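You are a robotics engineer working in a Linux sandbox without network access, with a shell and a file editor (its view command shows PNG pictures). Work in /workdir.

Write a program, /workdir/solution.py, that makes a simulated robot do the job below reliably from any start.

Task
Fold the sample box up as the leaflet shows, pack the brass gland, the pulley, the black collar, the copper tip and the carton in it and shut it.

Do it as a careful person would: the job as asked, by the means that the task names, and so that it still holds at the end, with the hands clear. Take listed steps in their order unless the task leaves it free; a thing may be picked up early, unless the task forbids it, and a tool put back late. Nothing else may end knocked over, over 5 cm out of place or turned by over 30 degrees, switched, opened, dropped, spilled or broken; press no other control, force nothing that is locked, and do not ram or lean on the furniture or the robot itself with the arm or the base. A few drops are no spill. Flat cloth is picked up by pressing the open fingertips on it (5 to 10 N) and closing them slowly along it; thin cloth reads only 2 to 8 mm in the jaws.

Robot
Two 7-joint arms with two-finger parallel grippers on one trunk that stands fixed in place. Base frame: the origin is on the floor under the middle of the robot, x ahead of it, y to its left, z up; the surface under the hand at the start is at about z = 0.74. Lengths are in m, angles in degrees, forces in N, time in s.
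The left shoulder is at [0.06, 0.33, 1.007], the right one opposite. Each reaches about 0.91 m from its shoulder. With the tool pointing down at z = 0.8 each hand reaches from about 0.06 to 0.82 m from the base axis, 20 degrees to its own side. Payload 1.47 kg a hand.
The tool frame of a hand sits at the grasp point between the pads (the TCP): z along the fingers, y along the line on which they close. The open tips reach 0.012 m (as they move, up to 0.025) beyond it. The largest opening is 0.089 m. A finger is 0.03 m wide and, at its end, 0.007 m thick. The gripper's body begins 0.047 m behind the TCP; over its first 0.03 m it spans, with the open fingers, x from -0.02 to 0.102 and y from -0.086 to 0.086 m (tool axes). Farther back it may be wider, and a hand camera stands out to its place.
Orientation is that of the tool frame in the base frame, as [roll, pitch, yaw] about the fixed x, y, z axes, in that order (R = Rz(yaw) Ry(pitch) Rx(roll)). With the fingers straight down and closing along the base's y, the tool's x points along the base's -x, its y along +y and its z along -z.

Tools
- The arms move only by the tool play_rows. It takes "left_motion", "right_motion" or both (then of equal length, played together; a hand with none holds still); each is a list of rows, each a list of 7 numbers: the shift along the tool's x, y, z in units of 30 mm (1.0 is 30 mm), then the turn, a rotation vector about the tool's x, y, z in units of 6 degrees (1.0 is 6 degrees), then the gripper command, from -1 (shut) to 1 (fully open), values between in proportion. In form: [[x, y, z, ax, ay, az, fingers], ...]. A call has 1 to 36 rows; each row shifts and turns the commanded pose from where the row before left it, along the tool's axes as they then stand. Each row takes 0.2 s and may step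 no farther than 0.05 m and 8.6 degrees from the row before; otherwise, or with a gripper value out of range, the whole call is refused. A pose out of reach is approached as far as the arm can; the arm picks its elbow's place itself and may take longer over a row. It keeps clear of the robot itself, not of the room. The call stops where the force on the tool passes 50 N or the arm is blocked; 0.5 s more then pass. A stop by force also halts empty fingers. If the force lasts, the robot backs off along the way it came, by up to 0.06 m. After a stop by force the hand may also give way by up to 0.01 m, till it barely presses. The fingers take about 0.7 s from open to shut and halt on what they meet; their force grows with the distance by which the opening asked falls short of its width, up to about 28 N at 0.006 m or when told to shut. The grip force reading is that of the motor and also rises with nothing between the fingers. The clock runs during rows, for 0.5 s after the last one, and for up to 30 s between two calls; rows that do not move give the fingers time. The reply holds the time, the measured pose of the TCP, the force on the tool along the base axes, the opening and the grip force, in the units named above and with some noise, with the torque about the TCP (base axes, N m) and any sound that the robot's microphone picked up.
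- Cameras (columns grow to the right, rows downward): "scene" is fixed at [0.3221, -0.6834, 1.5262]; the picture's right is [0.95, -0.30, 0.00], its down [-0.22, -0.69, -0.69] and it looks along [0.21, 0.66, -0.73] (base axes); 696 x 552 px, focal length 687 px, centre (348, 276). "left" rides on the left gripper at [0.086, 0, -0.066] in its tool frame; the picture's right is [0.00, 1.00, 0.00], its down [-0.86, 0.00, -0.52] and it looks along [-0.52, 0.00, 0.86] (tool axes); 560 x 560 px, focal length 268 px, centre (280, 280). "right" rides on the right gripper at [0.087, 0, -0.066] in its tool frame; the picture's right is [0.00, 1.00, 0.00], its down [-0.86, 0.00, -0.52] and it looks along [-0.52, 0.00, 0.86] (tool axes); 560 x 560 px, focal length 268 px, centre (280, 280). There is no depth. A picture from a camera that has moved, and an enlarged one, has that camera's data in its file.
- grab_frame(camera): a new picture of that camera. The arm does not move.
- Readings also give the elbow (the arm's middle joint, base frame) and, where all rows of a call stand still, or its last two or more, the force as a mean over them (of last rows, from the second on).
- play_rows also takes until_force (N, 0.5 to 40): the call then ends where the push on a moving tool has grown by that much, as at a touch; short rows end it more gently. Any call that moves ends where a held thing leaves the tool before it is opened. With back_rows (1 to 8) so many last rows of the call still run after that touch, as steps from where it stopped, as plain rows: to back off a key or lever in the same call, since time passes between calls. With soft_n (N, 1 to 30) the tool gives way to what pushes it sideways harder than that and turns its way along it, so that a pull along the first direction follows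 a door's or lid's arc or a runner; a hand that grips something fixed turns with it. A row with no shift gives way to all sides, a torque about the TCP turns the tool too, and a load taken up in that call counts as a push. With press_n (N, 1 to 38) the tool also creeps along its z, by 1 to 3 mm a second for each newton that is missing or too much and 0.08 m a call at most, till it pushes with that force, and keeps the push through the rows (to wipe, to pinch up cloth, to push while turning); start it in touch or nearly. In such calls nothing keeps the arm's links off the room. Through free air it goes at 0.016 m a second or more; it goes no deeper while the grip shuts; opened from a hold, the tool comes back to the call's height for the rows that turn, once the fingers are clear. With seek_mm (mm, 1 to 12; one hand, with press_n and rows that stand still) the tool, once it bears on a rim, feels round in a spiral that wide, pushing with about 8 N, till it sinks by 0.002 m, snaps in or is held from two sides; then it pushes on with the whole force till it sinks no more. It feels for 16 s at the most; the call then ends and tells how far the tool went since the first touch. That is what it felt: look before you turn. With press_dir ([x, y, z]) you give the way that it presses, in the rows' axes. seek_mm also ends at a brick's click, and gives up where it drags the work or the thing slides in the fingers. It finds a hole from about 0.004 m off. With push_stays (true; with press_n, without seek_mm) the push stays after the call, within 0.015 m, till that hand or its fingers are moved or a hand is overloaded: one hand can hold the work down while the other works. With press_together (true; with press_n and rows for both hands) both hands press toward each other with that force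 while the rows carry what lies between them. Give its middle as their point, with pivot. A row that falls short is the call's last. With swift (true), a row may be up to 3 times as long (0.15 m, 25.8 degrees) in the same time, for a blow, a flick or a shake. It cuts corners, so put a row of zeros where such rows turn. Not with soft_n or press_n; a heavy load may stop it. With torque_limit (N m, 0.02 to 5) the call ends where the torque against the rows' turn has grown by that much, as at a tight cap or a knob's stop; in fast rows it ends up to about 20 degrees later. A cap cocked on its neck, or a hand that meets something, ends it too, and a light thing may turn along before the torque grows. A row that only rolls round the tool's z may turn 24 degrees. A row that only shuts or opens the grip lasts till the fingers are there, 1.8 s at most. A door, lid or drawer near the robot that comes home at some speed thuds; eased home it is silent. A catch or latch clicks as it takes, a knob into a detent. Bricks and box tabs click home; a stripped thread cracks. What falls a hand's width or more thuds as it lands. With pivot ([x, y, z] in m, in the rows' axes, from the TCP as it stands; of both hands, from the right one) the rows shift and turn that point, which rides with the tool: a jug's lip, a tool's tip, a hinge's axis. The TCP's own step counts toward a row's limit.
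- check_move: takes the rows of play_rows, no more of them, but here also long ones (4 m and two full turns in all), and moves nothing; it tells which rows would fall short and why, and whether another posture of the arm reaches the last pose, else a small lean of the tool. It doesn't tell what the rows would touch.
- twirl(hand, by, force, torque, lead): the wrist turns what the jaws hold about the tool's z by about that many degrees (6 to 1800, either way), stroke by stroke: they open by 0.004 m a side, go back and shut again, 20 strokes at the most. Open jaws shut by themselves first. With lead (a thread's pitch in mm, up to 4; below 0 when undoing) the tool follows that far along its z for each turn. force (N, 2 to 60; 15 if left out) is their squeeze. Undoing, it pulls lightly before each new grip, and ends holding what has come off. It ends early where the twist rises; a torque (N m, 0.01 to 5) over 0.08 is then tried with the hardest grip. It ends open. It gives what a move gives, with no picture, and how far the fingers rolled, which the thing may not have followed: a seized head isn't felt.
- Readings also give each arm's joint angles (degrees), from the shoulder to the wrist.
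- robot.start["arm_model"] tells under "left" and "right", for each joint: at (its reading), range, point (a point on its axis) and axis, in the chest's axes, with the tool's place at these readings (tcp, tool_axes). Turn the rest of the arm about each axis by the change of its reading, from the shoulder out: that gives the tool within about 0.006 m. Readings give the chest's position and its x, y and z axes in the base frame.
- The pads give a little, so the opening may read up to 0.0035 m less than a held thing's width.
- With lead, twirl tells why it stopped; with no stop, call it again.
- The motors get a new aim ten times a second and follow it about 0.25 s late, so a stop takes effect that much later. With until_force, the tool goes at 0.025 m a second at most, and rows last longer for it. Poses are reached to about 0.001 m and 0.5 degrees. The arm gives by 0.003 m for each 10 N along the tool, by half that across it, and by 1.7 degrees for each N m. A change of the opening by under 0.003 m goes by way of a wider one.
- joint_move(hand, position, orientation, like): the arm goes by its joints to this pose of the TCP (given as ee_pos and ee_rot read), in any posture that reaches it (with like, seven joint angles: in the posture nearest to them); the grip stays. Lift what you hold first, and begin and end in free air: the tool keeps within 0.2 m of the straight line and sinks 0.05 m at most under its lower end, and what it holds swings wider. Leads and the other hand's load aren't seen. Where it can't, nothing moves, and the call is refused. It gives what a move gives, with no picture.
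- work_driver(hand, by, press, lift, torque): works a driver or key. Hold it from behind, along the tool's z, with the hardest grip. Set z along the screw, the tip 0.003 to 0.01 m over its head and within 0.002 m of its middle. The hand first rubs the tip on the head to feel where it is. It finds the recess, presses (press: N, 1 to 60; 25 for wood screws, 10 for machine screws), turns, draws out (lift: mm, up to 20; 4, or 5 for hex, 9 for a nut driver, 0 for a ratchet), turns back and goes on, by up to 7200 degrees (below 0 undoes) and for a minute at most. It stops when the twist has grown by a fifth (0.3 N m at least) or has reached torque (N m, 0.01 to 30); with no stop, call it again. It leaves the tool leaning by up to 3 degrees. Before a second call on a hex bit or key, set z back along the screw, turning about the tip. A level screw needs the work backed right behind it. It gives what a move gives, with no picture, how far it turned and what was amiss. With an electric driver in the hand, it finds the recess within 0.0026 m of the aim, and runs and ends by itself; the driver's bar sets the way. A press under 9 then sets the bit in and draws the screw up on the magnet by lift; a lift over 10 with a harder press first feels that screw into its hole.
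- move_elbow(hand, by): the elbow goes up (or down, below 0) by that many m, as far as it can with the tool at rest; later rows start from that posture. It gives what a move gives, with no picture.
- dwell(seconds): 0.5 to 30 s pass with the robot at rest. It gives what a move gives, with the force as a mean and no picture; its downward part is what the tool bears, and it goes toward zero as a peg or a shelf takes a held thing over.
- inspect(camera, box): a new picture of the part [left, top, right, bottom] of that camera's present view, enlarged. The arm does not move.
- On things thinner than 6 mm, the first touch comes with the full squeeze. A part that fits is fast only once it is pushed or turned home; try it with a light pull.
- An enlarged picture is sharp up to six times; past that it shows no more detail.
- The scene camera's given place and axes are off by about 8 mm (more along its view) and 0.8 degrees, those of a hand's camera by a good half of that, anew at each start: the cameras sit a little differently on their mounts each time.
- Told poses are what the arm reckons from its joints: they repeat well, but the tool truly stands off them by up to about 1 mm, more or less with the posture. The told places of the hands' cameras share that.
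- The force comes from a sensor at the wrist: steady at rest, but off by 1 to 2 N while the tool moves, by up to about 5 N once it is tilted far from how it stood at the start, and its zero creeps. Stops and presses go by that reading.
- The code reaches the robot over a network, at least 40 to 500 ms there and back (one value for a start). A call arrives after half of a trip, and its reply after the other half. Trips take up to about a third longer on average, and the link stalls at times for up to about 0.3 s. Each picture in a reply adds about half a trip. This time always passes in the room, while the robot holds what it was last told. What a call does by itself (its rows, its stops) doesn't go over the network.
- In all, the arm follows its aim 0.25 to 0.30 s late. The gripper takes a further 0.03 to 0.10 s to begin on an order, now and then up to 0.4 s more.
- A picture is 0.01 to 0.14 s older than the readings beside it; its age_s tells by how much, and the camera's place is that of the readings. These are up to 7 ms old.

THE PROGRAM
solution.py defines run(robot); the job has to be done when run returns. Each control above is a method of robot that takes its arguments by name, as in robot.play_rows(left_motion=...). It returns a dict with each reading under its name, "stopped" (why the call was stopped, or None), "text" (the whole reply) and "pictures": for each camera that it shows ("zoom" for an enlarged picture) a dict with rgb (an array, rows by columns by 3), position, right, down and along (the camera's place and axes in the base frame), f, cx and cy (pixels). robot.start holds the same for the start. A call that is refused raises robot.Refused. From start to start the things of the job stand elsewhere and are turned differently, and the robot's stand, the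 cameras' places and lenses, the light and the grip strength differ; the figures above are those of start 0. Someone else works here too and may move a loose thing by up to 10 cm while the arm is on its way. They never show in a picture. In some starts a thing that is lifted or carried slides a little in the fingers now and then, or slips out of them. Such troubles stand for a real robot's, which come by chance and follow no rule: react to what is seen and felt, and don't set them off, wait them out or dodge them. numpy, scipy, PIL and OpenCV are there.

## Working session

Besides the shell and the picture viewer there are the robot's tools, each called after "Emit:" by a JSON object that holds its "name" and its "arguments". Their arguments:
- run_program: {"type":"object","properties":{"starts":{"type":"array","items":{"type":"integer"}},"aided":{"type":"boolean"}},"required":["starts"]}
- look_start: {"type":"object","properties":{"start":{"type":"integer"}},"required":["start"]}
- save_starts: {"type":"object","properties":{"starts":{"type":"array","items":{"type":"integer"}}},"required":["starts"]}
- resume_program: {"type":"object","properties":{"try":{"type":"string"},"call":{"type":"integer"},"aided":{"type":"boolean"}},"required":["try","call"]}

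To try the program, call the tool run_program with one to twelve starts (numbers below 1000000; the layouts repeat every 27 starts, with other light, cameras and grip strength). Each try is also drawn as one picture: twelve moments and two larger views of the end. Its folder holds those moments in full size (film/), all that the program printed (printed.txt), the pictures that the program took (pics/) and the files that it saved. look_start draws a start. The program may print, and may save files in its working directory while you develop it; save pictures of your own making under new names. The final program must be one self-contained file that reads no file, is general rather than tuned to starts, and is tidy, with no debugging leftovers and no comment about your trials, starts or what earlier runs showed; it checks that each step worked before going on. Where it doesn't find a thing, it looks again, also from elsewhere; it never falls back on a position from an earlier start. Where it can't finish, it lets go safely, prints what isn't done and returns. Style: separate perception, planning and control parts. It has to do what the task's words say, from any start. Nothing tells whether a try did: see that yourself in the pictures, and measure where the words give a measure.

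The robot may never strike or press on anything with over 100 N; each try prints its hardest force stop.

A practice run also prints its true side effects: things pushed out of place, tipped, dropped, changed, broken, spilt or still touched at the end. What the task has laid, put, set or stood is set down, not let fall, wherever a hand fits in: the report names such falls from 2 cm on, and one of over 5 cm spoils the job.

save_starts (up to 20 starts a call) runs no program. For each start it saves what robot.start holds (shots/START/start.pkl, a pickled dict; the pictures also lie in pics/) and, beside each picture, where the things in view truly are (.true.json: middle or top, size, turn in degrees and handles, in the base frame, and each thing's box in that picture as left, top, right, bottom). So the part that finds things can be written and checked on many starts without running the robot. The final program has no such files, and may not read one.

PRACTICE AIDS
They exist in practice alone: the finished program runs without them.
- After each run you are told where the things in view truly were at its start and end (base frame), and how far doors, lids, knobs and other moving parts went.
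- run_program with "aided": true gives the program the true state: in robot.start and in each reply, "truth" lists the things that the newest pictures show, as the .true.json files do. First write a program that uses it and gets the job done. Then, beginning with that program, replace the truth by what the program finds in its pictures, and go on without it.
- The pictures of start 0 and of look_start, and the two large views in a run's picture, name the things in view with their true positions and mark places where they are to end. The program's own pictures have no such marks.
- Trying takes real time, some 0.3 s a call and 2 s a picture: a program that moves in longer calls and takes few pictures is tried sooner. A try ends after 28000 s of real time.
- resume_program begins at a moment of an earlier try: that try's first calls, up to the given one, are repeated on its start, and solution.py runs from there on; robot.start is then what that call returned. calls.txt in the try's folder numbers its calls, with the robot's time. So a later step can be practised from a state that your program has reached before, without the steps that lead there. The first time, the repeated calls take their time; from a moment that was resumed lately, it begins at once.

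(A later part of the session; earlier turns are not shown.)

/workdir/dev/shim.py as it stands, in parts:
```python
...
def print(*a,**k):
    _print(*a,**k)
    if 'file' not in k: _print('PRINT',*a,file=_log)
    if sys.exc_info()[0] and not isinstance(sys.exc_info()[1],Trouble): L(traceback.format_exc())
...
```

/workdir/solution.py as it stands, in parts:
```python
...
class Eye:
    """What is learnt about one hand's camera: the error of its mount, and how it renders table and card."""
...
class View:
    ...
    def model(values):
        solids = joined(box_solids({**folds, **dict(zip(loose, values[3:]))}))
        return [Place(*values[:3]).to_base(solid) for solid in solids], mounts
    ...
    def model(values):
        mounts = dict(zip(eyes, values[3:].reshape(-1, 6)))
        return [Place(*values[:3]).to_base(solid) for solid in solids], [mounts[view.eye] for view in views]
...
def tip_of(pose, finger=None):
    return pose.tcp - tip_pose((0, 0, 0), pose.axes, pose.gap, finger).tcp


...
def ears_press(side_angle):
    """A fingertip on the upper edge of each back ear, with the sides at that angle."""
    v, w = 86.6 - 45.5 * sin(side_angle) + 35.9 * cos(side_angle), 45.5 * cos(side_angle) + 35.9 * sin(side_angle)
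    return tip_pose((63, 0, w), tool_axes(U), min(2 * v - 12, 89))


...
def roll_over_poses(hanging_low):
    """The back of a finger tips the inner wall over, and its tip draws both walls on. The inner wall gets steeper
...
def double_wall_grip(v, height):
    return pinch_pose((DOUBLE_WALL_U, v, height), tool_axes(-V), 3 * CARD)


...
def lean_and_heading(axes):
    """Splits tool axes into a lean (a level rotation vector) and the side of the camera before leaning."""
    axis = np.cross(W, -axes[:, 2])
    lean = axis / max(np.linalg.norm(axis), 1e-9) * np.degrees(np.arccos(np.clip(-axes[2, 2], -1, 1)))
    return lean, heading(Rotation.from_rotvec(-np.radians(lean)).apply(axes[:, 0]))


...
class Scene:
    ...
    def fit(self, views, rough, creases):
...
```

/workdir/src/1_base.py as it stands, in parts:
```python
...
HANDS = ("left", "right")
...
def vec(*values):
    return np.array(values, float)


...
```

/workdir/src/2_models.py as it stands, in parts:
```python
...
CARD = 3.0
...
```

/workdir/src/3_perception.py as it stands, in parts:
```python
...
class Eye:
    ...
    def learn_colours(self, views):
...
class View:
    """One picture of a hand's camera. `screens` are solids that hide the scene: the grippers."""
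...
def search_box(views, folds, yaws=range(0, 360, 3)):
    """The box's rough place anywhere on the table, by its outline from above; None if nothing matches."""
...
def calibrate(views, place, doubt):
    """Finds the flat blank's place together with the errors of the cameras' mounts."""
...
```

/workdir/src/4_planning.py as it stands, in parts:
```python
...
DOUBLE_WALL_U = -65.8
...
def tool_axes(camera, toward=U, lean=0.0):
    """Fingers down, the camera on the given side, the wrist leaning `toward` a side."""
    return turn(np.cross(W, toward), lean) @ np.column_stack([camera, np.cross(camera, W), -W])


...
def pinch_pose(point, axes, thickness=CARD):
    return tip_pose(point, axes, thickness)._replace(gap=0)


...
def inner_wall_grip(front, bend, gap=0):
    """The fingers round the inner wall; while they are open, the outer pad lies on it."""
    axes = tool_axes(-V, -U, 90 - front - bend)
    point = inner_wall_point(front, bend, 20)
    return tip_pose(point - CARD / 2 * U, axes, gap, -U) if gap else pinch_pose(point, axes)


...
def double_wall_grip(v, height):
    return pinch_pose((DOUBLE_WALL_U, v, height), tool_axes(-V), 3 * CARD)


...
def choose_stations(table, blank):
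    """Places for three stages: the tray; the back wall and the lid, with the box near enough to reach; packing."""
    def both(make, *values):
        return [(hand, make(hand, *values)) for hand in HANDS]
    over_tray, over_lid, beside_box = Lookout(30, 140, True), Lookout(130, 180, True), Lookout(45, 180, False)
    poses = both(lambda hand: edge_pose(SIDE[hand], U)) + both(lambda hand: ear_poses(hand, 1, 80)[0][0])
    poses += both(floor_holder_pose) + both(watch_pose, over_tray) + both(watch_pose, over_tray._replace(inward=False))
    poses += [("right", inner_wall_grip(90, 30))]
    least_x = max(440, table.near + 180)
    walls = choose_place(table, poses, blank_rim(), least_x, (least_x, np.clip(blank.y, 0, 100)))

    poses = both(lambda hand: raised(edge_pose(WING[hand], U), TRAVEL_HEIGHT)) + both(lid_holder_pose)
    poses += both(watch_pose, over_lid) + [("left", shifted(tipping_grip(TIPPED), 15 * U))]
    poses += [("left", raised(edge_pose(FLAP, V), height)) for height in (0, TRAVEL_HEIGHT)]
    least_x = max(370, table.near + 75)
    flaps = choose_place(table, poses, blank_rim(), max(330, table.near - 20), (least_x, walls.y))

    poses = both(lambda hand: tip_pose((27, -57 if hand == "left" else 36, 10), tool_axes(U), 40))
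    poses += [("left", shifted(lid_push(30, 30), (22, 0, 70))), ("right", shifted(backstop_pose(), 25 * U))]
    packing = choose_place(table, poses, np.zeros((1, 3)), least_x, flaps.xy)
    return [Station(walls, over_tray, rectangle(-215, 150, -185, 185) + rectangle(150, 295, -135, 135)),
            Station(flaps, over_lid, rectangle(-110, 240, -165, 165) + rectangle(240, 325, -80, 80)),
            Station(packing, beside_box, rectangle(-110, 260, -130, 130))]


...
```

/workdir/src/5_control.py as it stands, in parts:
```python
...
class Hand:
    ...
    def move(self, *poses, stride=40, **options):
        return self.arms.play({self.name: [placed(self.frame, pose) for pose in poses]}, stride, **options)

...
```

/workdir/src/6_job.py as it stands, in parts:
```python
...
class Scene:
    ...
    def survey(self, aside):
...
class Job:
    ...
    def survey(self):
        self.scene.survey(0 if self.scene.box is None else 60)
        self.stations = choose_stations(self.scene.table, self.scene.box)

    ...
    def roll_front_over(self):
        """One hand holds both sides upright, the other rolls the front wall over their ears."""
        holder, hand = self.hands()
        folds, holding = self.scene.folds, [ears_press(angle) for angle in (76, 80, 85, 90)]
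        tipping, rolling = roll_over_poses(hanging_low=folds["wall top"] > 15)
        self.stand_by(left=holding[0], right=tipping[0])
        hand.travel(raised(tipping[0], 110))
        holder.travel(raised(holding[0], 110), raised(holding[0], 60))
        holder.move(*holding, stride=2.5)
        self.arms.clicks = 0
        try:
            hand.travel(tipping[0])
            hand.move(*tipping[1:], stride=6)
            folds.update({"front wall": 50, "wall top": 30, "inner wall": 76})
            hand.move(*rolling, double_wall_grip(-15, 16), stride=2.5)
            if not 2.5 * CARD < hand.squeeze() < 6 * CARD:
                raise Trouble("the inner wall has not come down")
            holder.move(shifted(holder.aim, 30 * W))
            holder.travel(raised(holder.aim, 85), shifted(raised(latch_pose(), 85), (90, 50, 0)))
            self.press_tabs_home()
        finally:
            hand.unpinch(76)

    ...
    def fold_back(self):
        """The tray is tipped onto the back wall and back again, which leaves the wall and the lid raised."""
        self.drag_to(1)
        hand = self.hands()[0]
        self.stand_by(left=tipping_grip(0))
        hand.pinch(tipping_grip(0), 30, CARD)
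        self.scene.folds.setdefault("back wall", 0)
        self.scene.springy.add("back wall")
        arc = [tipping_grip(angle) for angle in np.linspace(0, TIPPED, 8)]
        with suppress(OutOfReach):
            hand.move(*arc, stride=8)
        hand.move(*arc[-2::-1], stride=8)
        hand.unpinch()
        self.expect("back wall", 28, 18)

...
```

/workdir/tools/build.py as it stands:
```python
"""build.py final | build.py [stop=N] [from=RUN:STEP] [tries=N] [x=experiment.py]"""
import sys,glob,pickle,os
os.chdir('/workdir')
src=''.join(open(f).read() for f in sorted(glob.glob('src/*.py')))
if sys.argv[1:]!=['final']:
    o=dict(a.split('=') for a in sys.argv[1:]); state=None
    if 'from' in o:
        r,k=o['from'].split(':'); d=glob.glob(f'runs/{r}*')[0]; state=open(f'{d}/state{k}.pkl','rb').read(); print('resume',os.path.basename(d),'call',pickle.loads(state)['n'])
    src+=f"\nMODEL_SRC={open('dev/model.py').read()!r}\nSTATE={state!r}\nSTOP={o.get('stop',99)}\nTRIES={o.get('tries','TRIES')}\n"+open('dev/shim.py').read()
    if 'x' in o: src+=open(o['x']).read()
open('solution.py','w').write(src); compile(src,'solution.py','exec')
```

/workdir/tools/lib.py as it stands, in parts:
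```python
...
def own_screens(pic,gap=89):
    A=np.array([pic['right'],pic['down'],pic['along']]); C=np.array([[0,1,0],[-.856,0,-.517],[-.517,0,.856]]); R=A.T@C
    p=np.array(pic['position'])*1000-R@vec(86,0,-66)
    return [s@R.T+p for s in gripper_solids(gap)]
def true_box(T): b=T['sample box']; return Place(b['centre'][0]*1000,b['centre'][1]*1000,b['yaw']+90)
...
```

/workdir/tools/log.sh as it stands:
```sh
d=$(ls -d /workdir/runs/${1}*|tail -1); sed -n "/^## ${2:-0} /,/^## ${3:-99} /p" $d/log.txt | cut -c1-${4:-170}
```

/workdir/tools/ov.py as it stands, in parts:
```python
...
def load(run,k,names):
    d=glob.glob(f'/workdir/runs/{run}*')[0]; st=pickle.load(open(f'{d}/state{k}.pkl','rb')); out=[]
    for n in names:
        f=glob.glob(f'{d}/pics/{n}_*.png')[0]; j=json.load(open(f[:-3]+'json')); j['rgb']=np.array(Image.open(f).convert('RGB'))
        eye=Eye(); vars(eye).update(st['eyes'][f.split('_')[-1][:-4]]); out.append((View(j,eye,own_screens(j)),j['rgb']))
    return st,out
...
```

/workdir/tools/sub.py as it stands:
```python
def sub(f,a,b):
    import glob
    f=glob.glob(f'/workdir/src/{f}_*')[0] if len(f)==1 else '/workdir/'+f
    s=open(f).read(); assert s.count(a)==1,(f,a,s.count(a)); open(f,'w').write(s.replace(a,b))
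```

```bash
cd /workdir; cat > /tmp/c4.py <<'E'
exec(open('/workdir/tools/lib.py').read())
for f in sorted(glob.glob('runs/04[45]*/survey.pkl')):
    D=pickle.load(open(f,'rb')); eyes={h:Eye() for h in HANDS}; T={}
    views=[View(d['pictures'][d['hand']],eyes[d['hand']],own_screens(d['pictures'][d['hand']])) for d in D]
    for d in D: T.update({t['name']:t for t in d['truth']})
    for e in eyes.values(): e.learn_colours([v for v in views if v.eye is e])
    r=search_box(views,{}); p,fit=calibrate(views,r,4); tb=true_box(T)
    print(f,vec(*r),vec(*p)-vec(*tb),fit.count,round(fit.agreement,2))
E
python3 /tmp/c4.py; python3 tools/build.py
```

```text
runs/044_start17/survey.pkl [555. 115. 174.] [ 0.9  2.7 -0.1] 783 0.93
runs/045_start11/survey.pkl [505.  20. 348.] [ -0.9   0.9 360.3] 880 0.97
runs/045_start19/survey.pkl [415. -75.  36.] [ 0.5 -1.6  0.3] 925 0.99
runs/045_start6/survey.pkl [575.  90. 333.] [ -0.5   0.1 360.2] 797 0.95
```

Emit:
{"name": "run_program", "arguments": {"starts": [14,17,5,15], "aided": true}}

```text
start 14: the program ran to its end; ended at 557 s after 279 calls; force stops 0; side effects: none; picture: runs/088_start14/film.png
truly, at the start (base frame, m): sample box middle [0.552, -0.09, 0.741], turned -93.0 degrees; brass gland middle [0.752, 0.133, 0.753], turned -163.0 degrees; sample box inside top [0.554, -0.09, 0.743], turned -93.0 degrees; pulley middle [0.466, 0.223, 0.75], turned 106.0 degrees; black collar middle [0.573, 0.113, 0.749], turned -172.0 degrees; copper tip middle [0.573, -0.375, 0.755], turned 29.0 degrees; carton middle [0.681, -0.414, 0.751], turned 13.0 degrees; sample box left front ear middle [0.463, 0.024, 0.741], turned to -0.0 degrees (shut 90.0, open 0.0); sample box right front ear middle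 [0.453, -0.194, 0.741], turned to -0.0 degrees (shut 90.0, open 0.0); sample box left side middle [0.557, 0.019, 0.741], turned to 0.0 degrees (shut 90.0, open 0.0); sample box wall top middle [0.435, -0.084, 0.741], turned to -0.0 degrees (shut 90.0, open 0.0); sample box inner wall middle [0.409, -0.083, 0.741], turned to 0.0 degrees (shut 90.0, open 0.0); sample box front wall middle [0.46, -0.085, 0.741], turned to -0.0 degrees (shut 90.0, open 0.0); sample box right side middle [0.547, -0.199, 0.741], turned to 0.0 degrees (shut 90.0, open 0.0); sample box left back ear middle [0.648, 0.015, 0.741], turned to 0.0 degrees (shut 90.0, open 0.0); sample box right back ear middle [0.638, -0.203, 0.741], turned to 0.0 degrees (shut 90.0, open 0.0)
truly, at the end (base frame, m): sample box middle [0.594, 0.008, 0.741], turned -89.0 degrees; brass gland middle [0.658, 0.256, 0.753], turned -162.0 degrees; sample box inside top [0.595, 0.008, 0.743], turned -89.0 degrees; pulley middle [0.467, 0.256, 0.75], turned 107.0 degrees; black collar middle [0.566, 0.256, 0.749], turned -170.0 degrees; copper tip middle [0.573, -0.375, 0.755], turned 29.0 degrees; carton middle [0.681, -0.414, 0.751], turned 13.0 degrees; sample box left front ear middle [0.527, 0.071, 0.77], turned to 91.7 degrees (shut 90.0, open 0.0); sample box right front ear middle [0.531, -0.058, 0.77], turned to 93.5 degrees (shut 90.0, open 0.0); sample box left side middle [0.592, 0.1, 0.764], turned to 76.6 degrees (shut 90.0, open 0.0); sample box inner wall middle [0.509, 0.006, 0.797], turned to 70.4 degrees (shut 90.0, open 0.0); sample box right side middle [0.595, -0.084, 0.763], turned to 75.8 degrees (shut 90.0, open 0.0); sample box front wall middle [0.51, 0.006, 0.759], turned to 49.0 degrees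 (shut 90.0, open 0.0); sample box left back ear middle [0.656, 0.076, 0.769], turned to 93.6 degrees (shut 90.0, open 0.0)
truly, parts that move: sample box left front ear turns from 90 (shut) to 0 (open) degrees: -0 at the start, -24.5 to 172 on the way, 91.7 at the end; sample box right front ear turns from 90 (shut) to 0 (open) degrees: -0 at the start, -23.9 to 172 on the way, 93.5 at the end; sample box left side turns from 90 (shut) to 0 (open) degrees: 0 at the start, -0.1 to 145.8 on the way, 76.6 at the end; sample box wall top turns from 90 (shut) to 0 (open) degrees: -0 at the start, -0 to 40.7 on the way, 18.2 at the end; sample box inner wall turns from 90 (shut) to 0 (open) degrees: 0 at the start, 0 to 127.9 on the way, 70.4 at the end; sample box front wall turns from 90 (shut) to 0 (open) degrees: -0 at the start, -0.2 to 90.6 on the way, 49 at the end; sample box right side turns from 90 (shut) to 0 (open) degrees: 0 at the start, -0.1 to 145.6 on the way, 75.8 at the end; sample box left back ear turns from 90 (shut) to 0 (open) degrees: 0 at the start, -24.5 to 172 on the way, 93.6 at the end
make room to fold: the pulley left the fingers
lock the front wall: the right hand does not reach a pose
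lock the front wall: the right hand does not reach a pose
lock the front wall: the right hand does not reach a pose
lock the front wall: the right hand does not reach a pose
lock the front wall: the right hand does not reach a pose
FAILED at 7 lock the front wall

start 17: the program ran to its end; ended at 753 s after 352 calls; force stops 0; side effects: none; picture: runs/088_start17/film.png
truly, at the start (base frame, m): sample box middle [0.554, 0.112, 0.741], turned 85.0 degrees; brass gland middle [0.532, 0.376, 0.753], turned -179.0 degrees; sample box inside top [0.553, 0.112, 0.743], turned 85.0 degrees; pulley middle [0.519, 0.296, 0.75], turned 164.0 degrees; black collar middle [0.793, 0.331, 0.749], turned -133.0 degrees; copper tip middle [0.527, -0.159, 0.755], turned 169.0 degrees; carton middle [0.646, -0.045, 0.751], turned -166.0 degrees; sample box left side middle [0.544, 0.003, 0.741], turned to -0.0 degrees (shut 90.0, open 0.0); sample box left front ear middle [0.638, -0.005, 0.741], turned to -0.0 degrees (shut 90.0, open 0.0); sample box left back ear middle [0.454, 0.012, 0.741], turned to 0.0 degrees (shut 90.0, open 0.0); sample box right back ear middle [0.473, 0.229, 0.741], turned to 0.0 degrees (shut 90.0, open 0.0); sample box right lid wing middle [0.383, 0.227, 0.741], turned to 0.0 degrees (shut 90.0, open 0.0); sample box front wall middle [0.646, 0.104, 0.741], turned to -0.0 degrees (shut 90.0, open 0.0); sample box right side middle [0.564, 0.221, 0.741], turned to -0.0 degrees (shut 90.0, open 0.0); sample box wall top middle [0.671, 0.102, 0.741], turned to 0.0 degrees (shut 90.0, open 0.0); sample box back wall middle [0.463, 0.12, 0.741], turned to -0.0 degrees (shut 90.0, open 0.0)
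truly, at the end (base frame, m): sample box middle [0.596, 0.064, 0.741], turned -88.0 degrees; brass gland middle [0.534, 0.434, 0.753], turned -179.0 degrees; sample box inside top [0.597, 0.064, 0.743], turned -88.0 degrees; pulley middle [0.438, 0.419, 0.75], turned -177.0 degrees; black collar middle [0.642, 0.433, 0.749], turned -134.0 degrees; copper tip middle [0.527, -0.159, 0.755], turned 169.0 degrees; carton middle [0.592, 0.513, 0.751], turned -165.0 degrees; sample box left front ear middle [0.529, 0.125, 0.77], turned to 93.0 degrees (shut 90.0, open 0.0); sample box inner wall middle [0.51, 0.06, 0.797], turned to 71.4 degrees (shut 90.0, open 0.0); sample box left side middle [0.592, 0.155, 0.764], turned to 76.1 degrees (shut 90.0, open 0.0); sample box front wall middle [0.512, 0.06, 0.759], turned to 49.1 degrees (shut 90.0, open 0.0); sample box left back ear middle [0.657, 0.133, 0.769], turned to 93.8 degrees (shut 90.0, open 0.0); sample box right front ear middle [0.534, -0.003, 0.77], turned to 93.5 degrees (shut 90.0, open 0.0); sample box right side middle [0.599, -0.028, 0.764], turned to 76.3 degrees (shut 90.0, open 0.0)
truly, parts that move: sample box left side turns from 90 (shut) to 0 (open) degrees: -0 at the start, -0.1 to 145.1 on the way, 76.1 at the end; sample box left front ear turns from 90 (shut) to 0 (open) degrees: -0 at the start, -22.7 to 172 on the way, 93 at the end; sample box left back ear turns from 90 (shut) to 0 (open) degrees: 0 at the start, -22.6 to 172 on the way, 93.8 at the end; sample box right back ear turns from 90 (shut) to 0 (open) degrees: 0 at the start, -24.4 to 172 on the way, 93.8 at the end; sample box right lid wing turns from 90 (shut) to 0 (open) degrees: 0 at the start, 0 to 0.5 on the way, 0.2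 at the end; sample box front wall turns from 90 (shut) to 0 (open) degrees: -0 at the start, -0.2 to 90.6 on the way, 49.1 at the end; sample box right side turns from 90 (shut) to 0 (open) degrees: -0 at the start, -0.1 to 145.9 on the way, 76.3 at the end; sample box wall top turns from 90 (shut) to 0 (open) degrees: 0 at the start, -0.1 to 36 on the way, 16 at the end
make room to fold: the blank does not follow the fingers
lock the front wall: the right hand does not reach a pose
lock the front wall: the right hand does not reach a pose
lock the front wall: the right hand does not reach a pose
lock the front wall: the right hand does not reach a pose
lock the front wall: the right hand does not reach a pose
FAILED at 7 lock the front wall

start 5: the program ran to its end; ended at 470 s after 228 calls; force stops 0; side effects: none; picture: runs/088_start5/film.png
truly, at the start (base frame, m): sample box middle [0.537, 0.089, 0.741], turned -72.0 degrees; brass gland middle [0.499, 0.387, 0.753], turned -128.0 degrees; sample box inside top [0.538, 0.09, 0.743], turned -72.0 degrees; pulley middle [0.597, 0.345, 0.75], turned 88.0 degrees; black collar middle [0.52, 0.469, 0.749], turned -164.0 degrees; copper tip middle [0.587, -0.172, 0.755], turned 105.0 degrees; carton middle [0.523, -0.134, 0.751], turned -107.0 degrees; sample box right front ear middle [0.481, -0.044, 0.741], turned to -0.0 degrees (shut 90.0, open 0.0); sample box right side middle [0.57, -0.014, 0.741], turned to 0.0 degrees (shut 90.0, open 0.0); sample box wall top middle [0.425, 0.053, 0.741], turned to -0.0 degrees (shut 90.0, open 0.0); sample box inner wall middle [0.401, 0.045, 0.741], turned to 0.0 degrees (shut 90.0, open 0.0); sample box front wall middle [0.449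, 0.061, 0.741], turned to -0.0 degrees (shut 90.0, open 0.0); sample box left front ear middle [0.413, 0.164, 0.741], turned to -0.0 degrees (shut 90.0, open 0.0); sample box left side middle [0.503, 0.193, 0.741], turned to 0.0 degrees (shut 90.0, open 0.0); sample box right back ear middle [0.657, 0.014, 0.741], turned to 0.0 degrees (shut 90.0, open 0.0); sample box left back ear middle [0.589, 0.221, 0.741], turned to 0.0 degrees (shut 90.0, open 0.0)
truly, at the end (base frame, m): sample box middle [0.5, 0.09, 0.741], turned -91.0 degrees; brass gland middle [0.499, 0.387, 0.753], turned -128.0 degrees; sample box inside top [0.502, 0.09, 0.743], turned -91.0 degrees; pulley middle [0.597, 0.345, 0.75], turned 88.0 degrees; black collar middle [0.52, 0.469, 0.749], turned -164.0 degrees; copper tip middle [0.587, -0.172, 0.755], turned 105.0 degrees; carton middle [0.523, -0.134, 0.751], turned -107.0 degrees; sample box left front ear middle [0.437, 0.155, 0.77], turned to 93.1 degrees (shut 90.0, open 0.0); sample box left side middle [0.502, 0.182, 0.763], turned to 76.0 degrees (shut 90.0, open 0.0); sample box inner wall middle [0.416, 0.091, 0.797], turned to 70.6 degrees (shut 90.0, open 0.0); sample box front wall middle [0.416, 0.091, 0.759], turned to 49.6 degrees (shut 90.0, open 0.0); sample box left back ear middle [0.567, 0.156, 0.769], turned to 90.6 degrees (shut 90.0, open 0.0); sample box right front ear middle [0.435, 0.027, 0.77], turned to 93.5 degrees (shut 90.0, open 0.0); sample box back wall middle [0.592, 0.088, 0.742], turned to 0.0 degrees (shut 90.0, open 0.0); sample box right side middle [0.499, -0.002, 0.764], turned to 76.2 degrees (shut 90.0, open 0.0); sample box right back ear middle [0.563, 0.022, 0.769], turned to 93.9 degrees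 (shut 90.0, open 0.0)
truly, parts that move: sample box right front ear turns from 90 (shut) to 0 (open) degrees: -0 at the start, -24.1 to 172 on the way, 93.5 at the end; sample box right side turns from 90 (shut) to 0 (open) degrees: 0 at the start, -0.1 to 145.6 on the way, 76.2 at the end; sample box wall top turns from 90 (shut) to 0 (open) degrees: -0 at the start, -0 to 39.2 on the way, 17.7 at the end; sample box inner wall turns from 90 (shut) to 0 (open) degrees: 0 at the start, 0 to 128.3 on the way, 70.6 at the end; sample box front wall turns from 90 (shut) to 0 (open) degrees: -0 at the start, -0.2 to 90.6 on the way, 49.6 at the end; sample box left front ear turns from 90 (shut) to 0 (open) degrees: -0 at the start, -23.6 to 172 on the way, 93.1 at the end; sample box left side turns from 90 (shut) to 0 (open) degrees: 0 at the start, -0.1 to 145.5 on the way, 76 at the end; sample box right back ear turns from 90 (shut) to 0 (open) degrees: 0 at the start, -24.1 to 172 on the way, 93.9 at the end
lock the front wall: the right hand does not reach a pose
lock the front wall: the right hand does not reach a pose
lock the front wall: the right hand does not reach a pose
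lock the front wall: the right hand does not reach a pose
lock the front wall: the right hand does not reach a pose
FAILED at 7 lock the front wall

start 15: the program ran to its end; ended at 551 s after 264 calls; force stops 0; side effects: none; picture: runs/088_start15/film.png
truly, at the start (base frame, m): sample box middle [0.569, -0.081, 0.741], turned -68.0 degrees; brass gland middle [0.564, 0.169, 0.753], turned 125.0 degrees; sample box inside top [0.571, -0.08, 0.743], turned -68.0 degrees; pulley middle [0.579, 0.268, 0.75], turned -42.0 degrees; black collar middle [0.738, 0.188, 0.749], turned -22.0 degrees; copper tip middle [0.72, -0.325, 0.755], turned 10.0 degrees; carton middle [0.613, -0.263, 0.751], turned -141.0 degrees; sample box inner wall middle [0.436, -0.134, 0.741], turned to 0.0 degrees (shut 90.0, open 0.0); sample box wall top middle [0.46, -0.124, 0.741], turned to -0.0 degrees (shut 90.0, open 0.0); sample box front wall middle [0.484, -0.115, 0.741], turned to -0.0 degrees (shut 90.0, open 0.0); sample box right front ear middle [0.522, -0.217, 0.741], turned to -0.0 degrees (shut 90.0, open 0.0); sample box left front ear middle [0.441, -0.015, 0.741], turned to -0.0 degrees (shut 90.0, open 0.0); sample box right side middle [0.61, -0.182, 0.741], turned to 0.0 degrees (shut 90.0, open 0.0); sample box left side middle [0.529, 0.021, 0.741], turned to 0.0 degrees (shut 90.0, open 0.0); sample box left back ear middle [0.613, 0.054, 0.741], turned to 0.0 degrees (shut 90.0, open 0.0); sample box back wall middle [0.654, -0.047, 0.741], turned to -0.0 degrees (shut 90.0, open 0.0)
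truly, at the end (base frame, m): sample box middle [0.593, 0.004, 0.741], turned -89.0 degrees; brass gland middle [0.477, 0.256, 0.753], turned 125.0 degrees; sample box inside top [0.594, 0.004, 0.743], turned -89.0 degrees; pulley middle [0.579, 0.268, 0.75], turned -42.0 degrees; black collar middle [0.657, 0.336, 0.749], turned -22.0 degrees; copper tip middle [0.72, -0.325, 0.755], turned 10.0 degrees; carton middle [0.613, -0.263, 0.751], turned -141.0 degrees; sample box left front ear middle [0.526, 0.067, 0.77], turned to 89.0 degrees (shut 90.0, open 0.0); sample box right front ear middle [0.53, -0.061, 0.77], turned to 93.7 degrees (shut 90.0, open 0.0); sample box left side middle [0.592, 0.096, 0.764], turned to 76.4 degrees (shut 90.0, open 0.0); sample box inner wall middle [0.508, 0.003, 0.797], turned to 71.1 degrees (shut 90.0, open 0.0); sample box right side middle [0.594, -0.088, 0.764], turned to 76.1 degrees (shut 90.0, open 0.0); sample box front wall middle [0.509, 0.003, 0.759], turned to 49.2 degrees (shut 90.0, open 0.0); sample box left back ear middle [0.656, 0.072, 0.769], turned to 93.5 degrees (shut 90.0, open 0.0)
truly, parts that move: sample box inner wall turns from 90 (shut) to 0 (open) degrees: 0 at the start, 0 to 128.7 on the way, 71.1 at the end; sample box wall top turns from 90 (shut) to 0 (open) degrees: -0 at the start, -0 to 40.1 on the way, 17.6 at the end; sample box front wall turns from 90 (shut) to 0 (open) degrees: -0 at the start, -0.2 to 90.7 on the way, 49.2 at the end; sample box right front ear turns from 90 (shut) to 0 (open) degrees: -0 at the start, -22.6 to 172 on the way, 93.7 at the end; sample box left front ear turns from 90 (shut) to 0 (open) degrees: -0 at the start, -24.7 to 172 on the way, 89 at the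 end; sample box right side turns from 90 (shut) to 0 (open) degrees: 0 at the start, -0.1 to 145 on the way, 76.1 at the end; sample box left side turns from 90 (shut) to 0 (open) degrees: 0 at the start, -0.1 to 145.9 on the way, 76.4 at the end; sample box left back ear turns from 90 (shut) to 0 (open) degrees: 0 at the start, -24.6 to 172 on the way, 93.5 at the end
lock the front wall: the right hand does not reach a pose
lock the front wall: the right hand does not reach a pose
lock the front wall: the right hand does not reach a pose
lock the front wall: the right hand does not reach a pose
lock the front wall: the right hand does not reach a pose
FAILED at 7 lock the front wall
```

```bash
cd /workdir; sh tools/log.sh 088_start5 6 8 260 | head -48; for s in 14 15 17; do echo; grep -m1 stations runs/088_start$s/log.txt | cut -c1-250;  sh tools/log.sh 088_start$s 7 8 260 | grep -m1 "out of reach"; done
```

```text
## 6 raise the front wall (resume at call 122)
123 221s L(42,130,130)g0.0 R(-143,-129,130)g59.9    box(-0,0;0.1)  
124 222s R(-141,-0,110)g59.9    box(-0,0;0.1)  
125 224s L(41,39,9)g0.0    box(-0,0;0.3)  
126 226s L(37,40,3)g0.0 F(9,-2,30)  P32  box(-0,0;0.3)  
127 228s R(-141,-0,36)g59.9    box(-0,0;0.3)  
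128 230s R(-141,-0,4)g59.9 J[32,25,27,126,-30,32,170] touch   box(-0,0;0.3)  
129 231s R(-141,-0,4)g59.9    box(-0,0;0.3)  
130 232s R(-135,0,4)g59.9 F(-2,-0,1) touch   box(-0,0;0.3)  
131 234s R(-134,0,4)g62.4 F(-12,-1,4)  P13  box(-0,0;0.3)  
132 236s R(-132,1,13)g62.4 F(-13,-1,1)  P13 iw=5 wt=5 box(-0,0;0.3)  
133 237s R(-128,0,26)g62.4 F(-13,-2,2)  P13 iw=13 wt=14 box(-0,0;0.3)  
134 239s R(-119,0,37)g62.4 F(-11,-3,6)  P13 iw=29 wt=19 box(-0,0;0.3)  
135 240s R(-104,1,45)g61.3 F(-6,-3,6)  P13 iw=57 wt=17 box(-0,0;0.3)  
136 241s R(-139,-0,43)g59.9   iw=25 wt=6 box(-0,0;0.3)  
137 242s R(-137,-15,13)g59.9    box(-0,0;0.3)  
138 244s R(-101,-15,43)g51.3 F(-4,-1,1)   iw=59 wt=17 fw=7 box(-0,0;0.3)  
139 246s R(-124,-14,30)g2.7 F(-6,-1,5)   iw=74 wt=12 fw=0 box(-0,0;0.3)  
140 247s R(-124,-14,30)g2.7 F(-6,-2,3)    box(-0,0;0.3)  
141 253s R(-111,-14,62)g3.5 F(-9,-3,6)   iw=41 wt=8 fw=38 box(-0,0;0.3)  
142 255s R(-111,-14,62)g30.0   iw=38 wt=6 fw=35 box(-0,0;0.3)  
143 256s R(-110,-14,99)g30.0    box(-0,0;0.3)  
144 258s L(35,41,5)g0.0 F(-1,1,2)    box(-1,0;0.3)  
145 259s L(37,41,86)g0.0    box(-1,0;0.3)  
146 260s L(37,124,135)g0.0 R(-110,-131,134)g30.0    box(-1,0;0.3)  
147 266s L(30,150,127)g88.0 R(31,-149,128)g88.0    box(-1,0;0.3)  
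   FIT True a [0.93] [465.   90.1   2. ] {'left side': 76, 'right side': 72, 'front wall': 31, 'inner wall': 36}  box(0,-0;0.0)
## 7 lock the front wall (resume at call 149)
150 273s L(63,130,129)g88.0 R(-174,-131,130)g45.9    box(0,-0;0.1)  
151 274s R(-169,-15,110)g45.9 J[4,5,60,132,-23,42,168]    box(0,-0;0.1)  
152 276s L(63,-1,60)g88.0    box(0,-0;0.1)  
153 284s L(63,-1,38)g69.1 F(0,-0,3)   ls=89 rs=86 box(-0,-2;0.0)  
154 285s R(-169,-15,53)g45.9 J[28,12,34,134,-31,34,175]    box(-0,-2;0.1)  
155 289s R(-75,-15,44)g46.4 F(-1,-1,5) J[98,23,-43,132,-17,18,163]   wt=16 iw=82 fw=80 box(-0,-2;0.1)  
156 294s R(-63,-14,22)g13.2 F(0,-2,9)   wt=39 iw=128 fw=91 rfe=90 lfe=90 rs=88 box(1,-2;0.1)  right hand out of reach, approached as far as the arm can: row 17 (row 17: the arm would meet the other arm; short by 0.002 m and 6.0 degrees) 
157 296s R(-64,-14,30)g75.9   iw=71 fw=50 wt=18 box(1,-2;0.1)  
158 297s R(-72,-15,85)g75.9    box(1,-2;0.1)  !!CLEAR 4
PRINT lock the front wall: the right hand does not reach a pose
159 299s L(63,-0,150)g69.1   rs=76 ls=76 box(1,-2;0.0)  
160 300s R(-73,-15,150)g75.9    box(1,-2;0.1)  
161 302s L(63,130,150)g69.1 R(-73,-130,150)g75.9    box(1,-2;0.0)  
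162 307s L(30,150,127)g88.3 R(30,-150,126)g86.1    box(1,-2;0.0)  
   FIT True a [0.94] [465.5  88.3   1.7] {'left side': 78, 'right side': 77, 'front wall': 49, 'inner wall': 97}  box(1,-0;0.3)
165 315s L(63,130,130)g88.3 R(-174,-130,131)g48.1 J[63,-19,-8,151,-19,42,157]    box(1,-0;0.3)  
166 316s R(-169,-14,110)g48.1    box(1,-0;0.3)  
167 318s L(63,-0,60)g88.3    box(1,-0;0.3)  
168 326s L(63,-0,37)g68.0 F(-0,0,3)   rs=90 ls=90 box(1,-0;0.3)  
169 327s R(-168,-15,53)g48.1    box(1,-0;0.3)  

   table [ 384. 1056. -692.  596.] stations [array([564.,   0.,   0.]), array([374.,  20.,   0.]), array([459.,  80.,   0.])] obst [(array([ 812., -528.]), array([1024., -184.]))]
206 376s R(-63,-14,22)g12.8 F(0,-1,9)   wt=41 iw=128 fw=91 rfe=90 lfe=90 box(1,-1;0.2)  right hand out of reach, approached as far as the arm can: row 17 (row 17: the arm would meet the other arm; short by 0.001 m and 3.0 degrees) 

   table [ 384. 1060. -744.  548.] stations [array([564.,   0.,   0.]), array([374.,  20.,   0.]), array([459.,  80.,   0.])] obst [(array([ 812., -524.]), array([1028., -272.]))]
192 372s R(-62,-15,22)g12.9 F(0,0,9)   wt=40 iw=129 fw=91 rfe=90 lfe=90 rs=90 box(2,-0;-0.1)  right hand out of reach, approached as far as the arm can: row 17 (row 17: the arm would meet the other arm; short by 0.001 m and 4.0 degrees) 

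   table [ 384. 1056. -596.  696.] stations [array([564.,  60.,   0.]), array([394.,  90.,   0.]), array([459.,  80.,   0.])] obst [(array([ 744., -512.]), array([1024.,   -8.]))]
278 563s R(-63,-14,23)g14.1 F(-3,-3,12)   wt=36 iw=130 fw=91 rfe=90 lfe=90 rs=89 box(1,-0;0.2)  right hand out of reach, approached as far as the arm can: row 17 (row 17: the arm would meet the other arm; short by 0.001 m and 4.0 degrees) 
```

```bash
cd /workdir; grep -n -A8 "^def roll_over_poses" runs/083_start13/solution.py | cut -c1-150; sh tools/log.sh 083 7 8 200 | tail -32; cat dev/x5.py;  cat > /tmp/c5.py <<'E'
exec(open('/workdir/tools/lib.py').read())
M={}; exec(open('/workdir/dev/model.py').read(),M)
t,r=roll_over_poses(False)
for p in t[-1:]+r+[double_wall_grip(-15,16)]: print(tip_of(p),round(p.gap,1),lean_and_heading(p.axes)[0],round(M['clearance'](p,ears_press(90))))
E
python3 /tmp/c5.py
```

```text
665:def roll_over_poses():
666-    """The back of a finger tips the inner wall over. Its tip then lays it on the ears, which draws the sides
667-    upright. The inner wall gets steeper only as the front wall rises, or it would drag the ears along."""
668-    tipping = [(-146, 58, 12), (-100, 69, 20), (-77, 68, 26), (-69, 59, 26), (-57, 52, 24)]
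669-    rolling = [(79, 14, 107, 29), (84, 14, 113, 24), (88, 16, 121, 20), (90, 35, 118, 18), (90, 55, 112, 16)]
670-    return ([tip_pose((u, -15, w), tool_axes(-V, -U, lean), 46, U) for u, w, lean in tipping],
671-            [roll_pose(*values) for values in rolling])
672-
673-
220 465s R(-53,-13,35)g28.4 F(5,-4,24)   wt=12 iw=114 fw=81 box(9,1;-0.4)  
      in [-39.4  39. ] want [-55.3  21.4] out [-66.7  31.1] g16 lean14 26.2
221 466s R(-52,-13,36)g26.8 F(5,-5,29) J[58,20,-19,125,6,33,125]   wt=7 iw=121 fw=84 box(9,1;-0.4)  
      in [-38.6  37.2] want [-65.8  15.6] out [-65.3  34.8] g0 lean0 22.6
222 468s R(-51,-13,35)g26.4 F(8,-4,26)   fw=86 box(9,2;-0.4)  
223 470s R(-52,-13,33)g25.6 F(9,-2,23)   iw=124 rfe=90 box(8,1;-0.4)  
224 472s R(-65,-16,15)g13.6   wt=42 iw=128 fw=91 rbe=92 lbe=84 lfe=90 box(-1,-0;0.0)  
225 473s R(-65,-15,15)g9.6 F(-0,1,-2)   wt=54 iw=124 rbe=94 lbe=87 box(1,-0;0.0)  
226 474s R(-65,-15,15)g9.2 F(-0,0,-2)   wt=56 iw=122 box(1,-0;0.0)  
227 476s R(-65,-15,15)g9.2 F(0,0,-2)    box(1,-0;0.0)  
228 477s L(64,0,67)g69.6   wt=58 box(2,-0;-0.2 tilt2)  
229 478s L(63,0,101)g69.6    box(2,-0;-0.2 tilt2)  
230 481s L(-61,59,61)g0.0    box(0,-0;-0.1 tilt2)  !!CLEAR 1
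231 484s L(-65,61,52)g0.0 F(3,-2,34)  P30 wt=60 iw=120 box(-1,-0;-0.1 tilt3)  
232 486s R(-66,-15,15)g9.6 F(-1,2,-4)   wt=68 iw=112 box(0,1;0.1 tilt3)  
233 487s R(-66,-15,15)g9.2 F(-0,2,-4)    box(-1,1;0.1 tilt3)  
234 489s R(-66,-15,15)g9.6 F(-2,2,-4)   wt=82 iw=98 box(-1,1;0.7 tilt3)  heard: click, click 
235 491s R(-67,-15,15)g13.2   wt=89 iw=92 box(-1,2;0.9 tilt4)  
236 493s L(-62,60,60)g0.0   iw=90 fw=89 box(-3,2;0.9)  
237 494s L(-61,60,85)g0.0    box(-3,2;0.9)  
238 496s R(-67,-15,23)g76.0    box(-3,2;0.9)  
239 498s R(-69,-15,84)g76.0    box(-3,2;0.9)  
PRINT lock the front wall: test: no click
240 499s L(-62,60,150)g0.0    box(-3,2;0.9)  
241 501s R(-71,-15,150)g76.0    box(-3,2;0.9)  
242 504s L(-62,116,150)g0.0 R(-70,-130,150)g76.0    box(-3,2;0.9)  
243 509s L(30,151,127)g87.6 R(31,-150,128)g85.2    box(-3,2;0.9)  
   FIT True n374 a0.96 [508.9  -0.6   1.9] {'left side': 93, 'right side': 92, 'front wall': 93, 'inner wall': 108}  box(-1,1;0.1)
246 513s L(34,149,135)g87.6 R(31,-152,135)g85.2    box(-1,1;0.1)  
247 514s L(30,149,127)g87.6 R(30,-150,127)g85.2    box(-1,1;0.1)  
   FIT True n499 a0.99 [508.7  -0.6   1.9] {'left side': 93, 'right side': 92, 'front wall': 91, 'inner wall': 94}  box(-1,1;0.1)
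## 8 pull the box nearer (resume at call 249)
_p=Job.press_tabs_home; _n=[0]
def _pt(self):
    _n[0]+=1
    if _n[0]<=1: raise Trouble('test: no latch')
    _p(self)
    if _n[0]==2: raise Trouble('test: no click')
Job.press_tabs_home=_pt
_mv=Hand.move
def _m(self,*poses,stride=40,**o):
    if stride in(2.5,6) and len(poses)>1 and self.name=="right":
        for p in poses:
            _mv(self,p,stride=stride,**o); L('      in',tip_of(self.pose,U)[::2],'want',tip_of(p,U)[::2],'out',tip_of(self.pose,-U)[::2],'g%.0f'%p.gap,'lean%.0f'%np.linalg.norm(lean_and_heading(p.axes)[0]),self.arms.reply['right_gripper_force'])
        return False
    return _mv(self,*poses,stride=stride,**o)
Hand.move=_m
[-76.  -15.   41.6] 46 [  0. -24.   0.] 99
[-62.4 -15.   36.6] 30.8 [  0.  -26.7   0. ] 99
[-59.7 -15.   32. ] 30.0 [  0.  -26.8   0. ] 99
[-59.  -15.   27.1] 27.1 [  0.  -24.9   0. ] 99
[-60.4 -15.   22.7] 21.3 [  0.  -17.5   0. ] 99
[-63.  -15.   19.5] 15.8 [  0.  -14.3   0. ] 99
[-65.8 -15.   16.6] 0 [ 0. -0.  0.] 27
```

```bash
cd /workdir; python3 - <<'E'
exec(open('/workdir/tools/sub.py').read())
sub('4','''    return pinch_pose((DOUBLE_WALL_U, v, height), tool_axes(-V), 3 * CARD)''','''    """The right hand on the front wall, leaning away from the left arm."""
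    return pinch_pose((DOUBLE_WALL_U, v, height), tool_axes(-V, -V, 12), 3 * CARD)''')
sub('6','''            hand.move(*rolling, double_wall_grip(-15, 16), stride=2.5)
''','''            with suppress(OutOfReach):
                hand.move(*rolling, double_wall_grip(-15, 16), stride=2.5)
''')
sub('4','poses += [("right", inner_wall_grip(90, 30))]','poses += [("right", inner_wall_grip(90, 30)), ("left", ears_press(76))]')
E
sh tools/log.sh 088_start17 1 2 170 | grep -E "FIT|P18|PRINT|MOVED|SPOT|reach" | cut -c1-150; sh tools/log.sh 088_start14 1 2 170 | grep -B8 -A16 PRINT | cut -c1-160
```

```text
   SPOT black collar True [794.6 332.4   0. ] n52 a0.67 err [1.6 1.4 0. ] tilt 0
   SPOT black collar True [795.2 332.3   0. ] n54 a0.76 err [2.2 1.3 0. ] tilt 0
   SPOT pulley True [519.  297.3  -0. ] n55 a0.98 err [-0.   1.3 -0. ] tilt 0
   SPOT brass gland True [532.1 377.5 -22.4] n40 a0.88 err [0.1 1.5 6.6] tilt 0
   SPOT brass gland True [532.6 378.1 -25.9] n41 a0.88 err [0.6 2.1 3.1] tilt 0
   SPOT carton True [648.  -44.1  14.8] n49 a0.60 err [2.  0.9 0.8] tilt 0
   FIT True a [0.71, 0.71] [553.1 116.  175.3] {}  box(-1,3;-0.2)
78 171s L(523,225,2)g0.0 F(-6,2,16) R(506,13,3)g0.0 F(-6,-3,18)  P18  box(-2,3;-0.2)  
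   MOVED pulley [ 4. 15.  0.] tilt 0
79 179s L(660,258,2)g0.0 F(-5,5,16) R(500,119,3)g0.0 F(6,-5,20)  P18  box(-47,-44;-43.3)  
   FIT True a [0.78] [598.7 156.8 130.5] {}  box(-2,1;0.4)
87 193s L(448,265,3)g0.0 F(-7,1,17) R(545,57,3)g0.0 F(-6,-3,18)  P18  box(-2,0;0.5)  
88 201s L(633,248,2)g0.0 F(-8,5,16) J[7,36,1,102,-1,42,-20] R(463,110,2)g0.0 F(4,-2,18)  P18  box(-38,56;-57.5)  
89 203s L(651,237,2)g0.0 F(-7,4,16) R(463,110,2)g0.0 F(4,-2,18)  P18  box(-38,56;-57.5)  
   FIT True a [0.06, 0.72] [576.3  93.3  72.5] {}  box(-2,-1;0.4)
97 218s L(488,163,2)g0.0 F(-6,3,18) R(575,-50,2)g0.0 F(-7,-3,19)  P18  box(-2,-2;0.4)  
98 225s L(610,166,2)g0.0 F(-2,3,19) R(433,14,3)g0.0 F(2,-9,17)  P18  box(-31,-27;-51.2)  
   FIT True a [0.07, 0.83] [589.3  59.2  21. ] {}  box(-0,-2;0.0)
106 239s L(590,172,2)g0.0 F(-5,2,17) R(592,-54,3)g0.0 F(-5,-1,18)  P18  box(1,-3;0.0)  
107 242s L(609,165,2)g0.0 F(-1,1,16) R(535,-48,3)g0.0 F(9,-2,18)  P18  box(-10,-2;-12.8)  
   FIT True a [0.76] [577.   58.    7.8] {}  box(-0,-3;0.1)
115 253s L(525,158,2)g0.0 F(-6,3,17) R(553,-53,2)g0.0 F(-7,-3,19)  P18  box(1,-3;0.1)  
116 255s L(527,162,2)g0.0 F(-4,-3,18) R(534,-48,3)g0.0 F(8,-3,17)  P18  box(-2,-1;-2.6)  
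   FIT True a [0.71, 0.71] [570.7  61.5   4.5] {}  box(0,-3;0.2)
124 268s L(524,163,2)g0.0 F(-6,2,17) R(540,-47,2)g0.0 F(-6,-2,18)  P18  box(1,-3;0.2)  
125 269s L(526,163,2)g0.0 F(-5,-1,16) R(533,-47,3)g0.0 F(8,-1,15)  P18  box(1,-4;-0.4)  
   FIT True a [0.71, 0.71] [568.6  61.4   3.6] {}  box(0,-2;0.2)
133 281s L(523,165,2)g0.0 F(-6,4,18) R(537,-47,2)g0.0 F(-7,-3,18)  P18  box(1,-2;0.2)  
134 283s L(525,164,2)g0.0 F(-6,0,17) R(531,-47,3)g0.0 F(7,-1,12)  P18  box(1,-3;-0.4)  
   FIT True a [0.76] [567.5  60.9   2.8] {}  box(0,-3;0.1)
142 295s L(524,164,2)g0.0 F(-6,2,18) R(534,-46,3)g0.0 F(-6,-3,18)  P18  box(2,-3;0.1)  
143 296s L(525,164,2)g0.0 F(-8,1,20) R(532,-46,3)g0.0 F(7,-2,12)  P18  box(1,-3;-0.2)  
PRINT make room to fold: the blank does not follow the fingers
   FIT True a [0.75] [568.5  61.    2.5] {}  box(0,-3;-0.1)
   FIT True a [0.71, 0.71] [569.7  60.4   2.5] {}  box(-1,-2;-0.2)
12 28s L(341,225,327)g88.8    box(0,-1;-0.2)  
13 33s L(466,224,75)g72.8    box(0,-1;-0.1)  
   SPOT pulley True [463.4 225.6  -0. ] n60 a1.00 err [-2.6  2.6 -0. ] tilt 0
15 34s L(463,225,55)g72.8    box(0,-1;-0.1)  
16 37s L(463,225,12)g72.8    box(0,-1;-0.1)  
17 38s L(463,225,7)g47.6    box(0,-1;-0.1)  
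18 39s L(464,225,64)g39.2    box(0,-1;-0.1) held[ 3.1 -2.6 53.9] t0 
19 40s L(463,225,65)g0.0 LEFT-TOOL   box(0,-1;-0.1) held[ 3.3 -2.2 54.5] t0 
PRINT make room to fold: the pulley left the fingers
20 42s L(463,225,149)g0.0    box(0,-1;-0.1) held[  3.2  -2.5 139.3] t0 
21 43s R(330,-330,178)g62.0    box(0,-1;-0.1) held[ 137.2 -556.1  169.6] t0 
22 44s L(464,225,149)g0.0    box(0,-1;-0.1)  
23 46s L(463,225,75)g72.4    box(0,-1;-0.1)  
   SPOT pulley True [464.7 229.8   0. ] n61 a0.98 err [-2.3  2.8  0. ] tilt 0
25 47s L(465,230,54)g72.4    box(0,-1;-0.1)  
26 50s L(464,229,12)g72.4    box(0,-1;-0.1)  
27 51s L(464,229,7)g47.6    box(0,-1;-0.1)  
28 52s L(464,230,65)g47.6    box(0,-1;-0.1) held[ 3.9  0.7 -3. ] t0 
29 54s L(464,258,66)g47.6    box(0,-1;-0.1) held[ 3.4  0.1 -3.2] t0 
30 57s L(464,258,7)g47.6 touch   box(0,-1;-0.1) held[ 3.1  0.7 -3.3] t0 
31 59s L(464,257,8)g54.8    box(0,-1;-0.1)  
32 60s L(464,258,38)g54.8    box(0,-1;-0.1)  
33 61s L(464,258,100)g54.8    box(0,-1;-0.1)  
34 63s L(464,258,151)g54.8    box(0,-1;-0.1)  
35 66s L(750,132,75)g54.8    box(0,-1;-0.1)  
```

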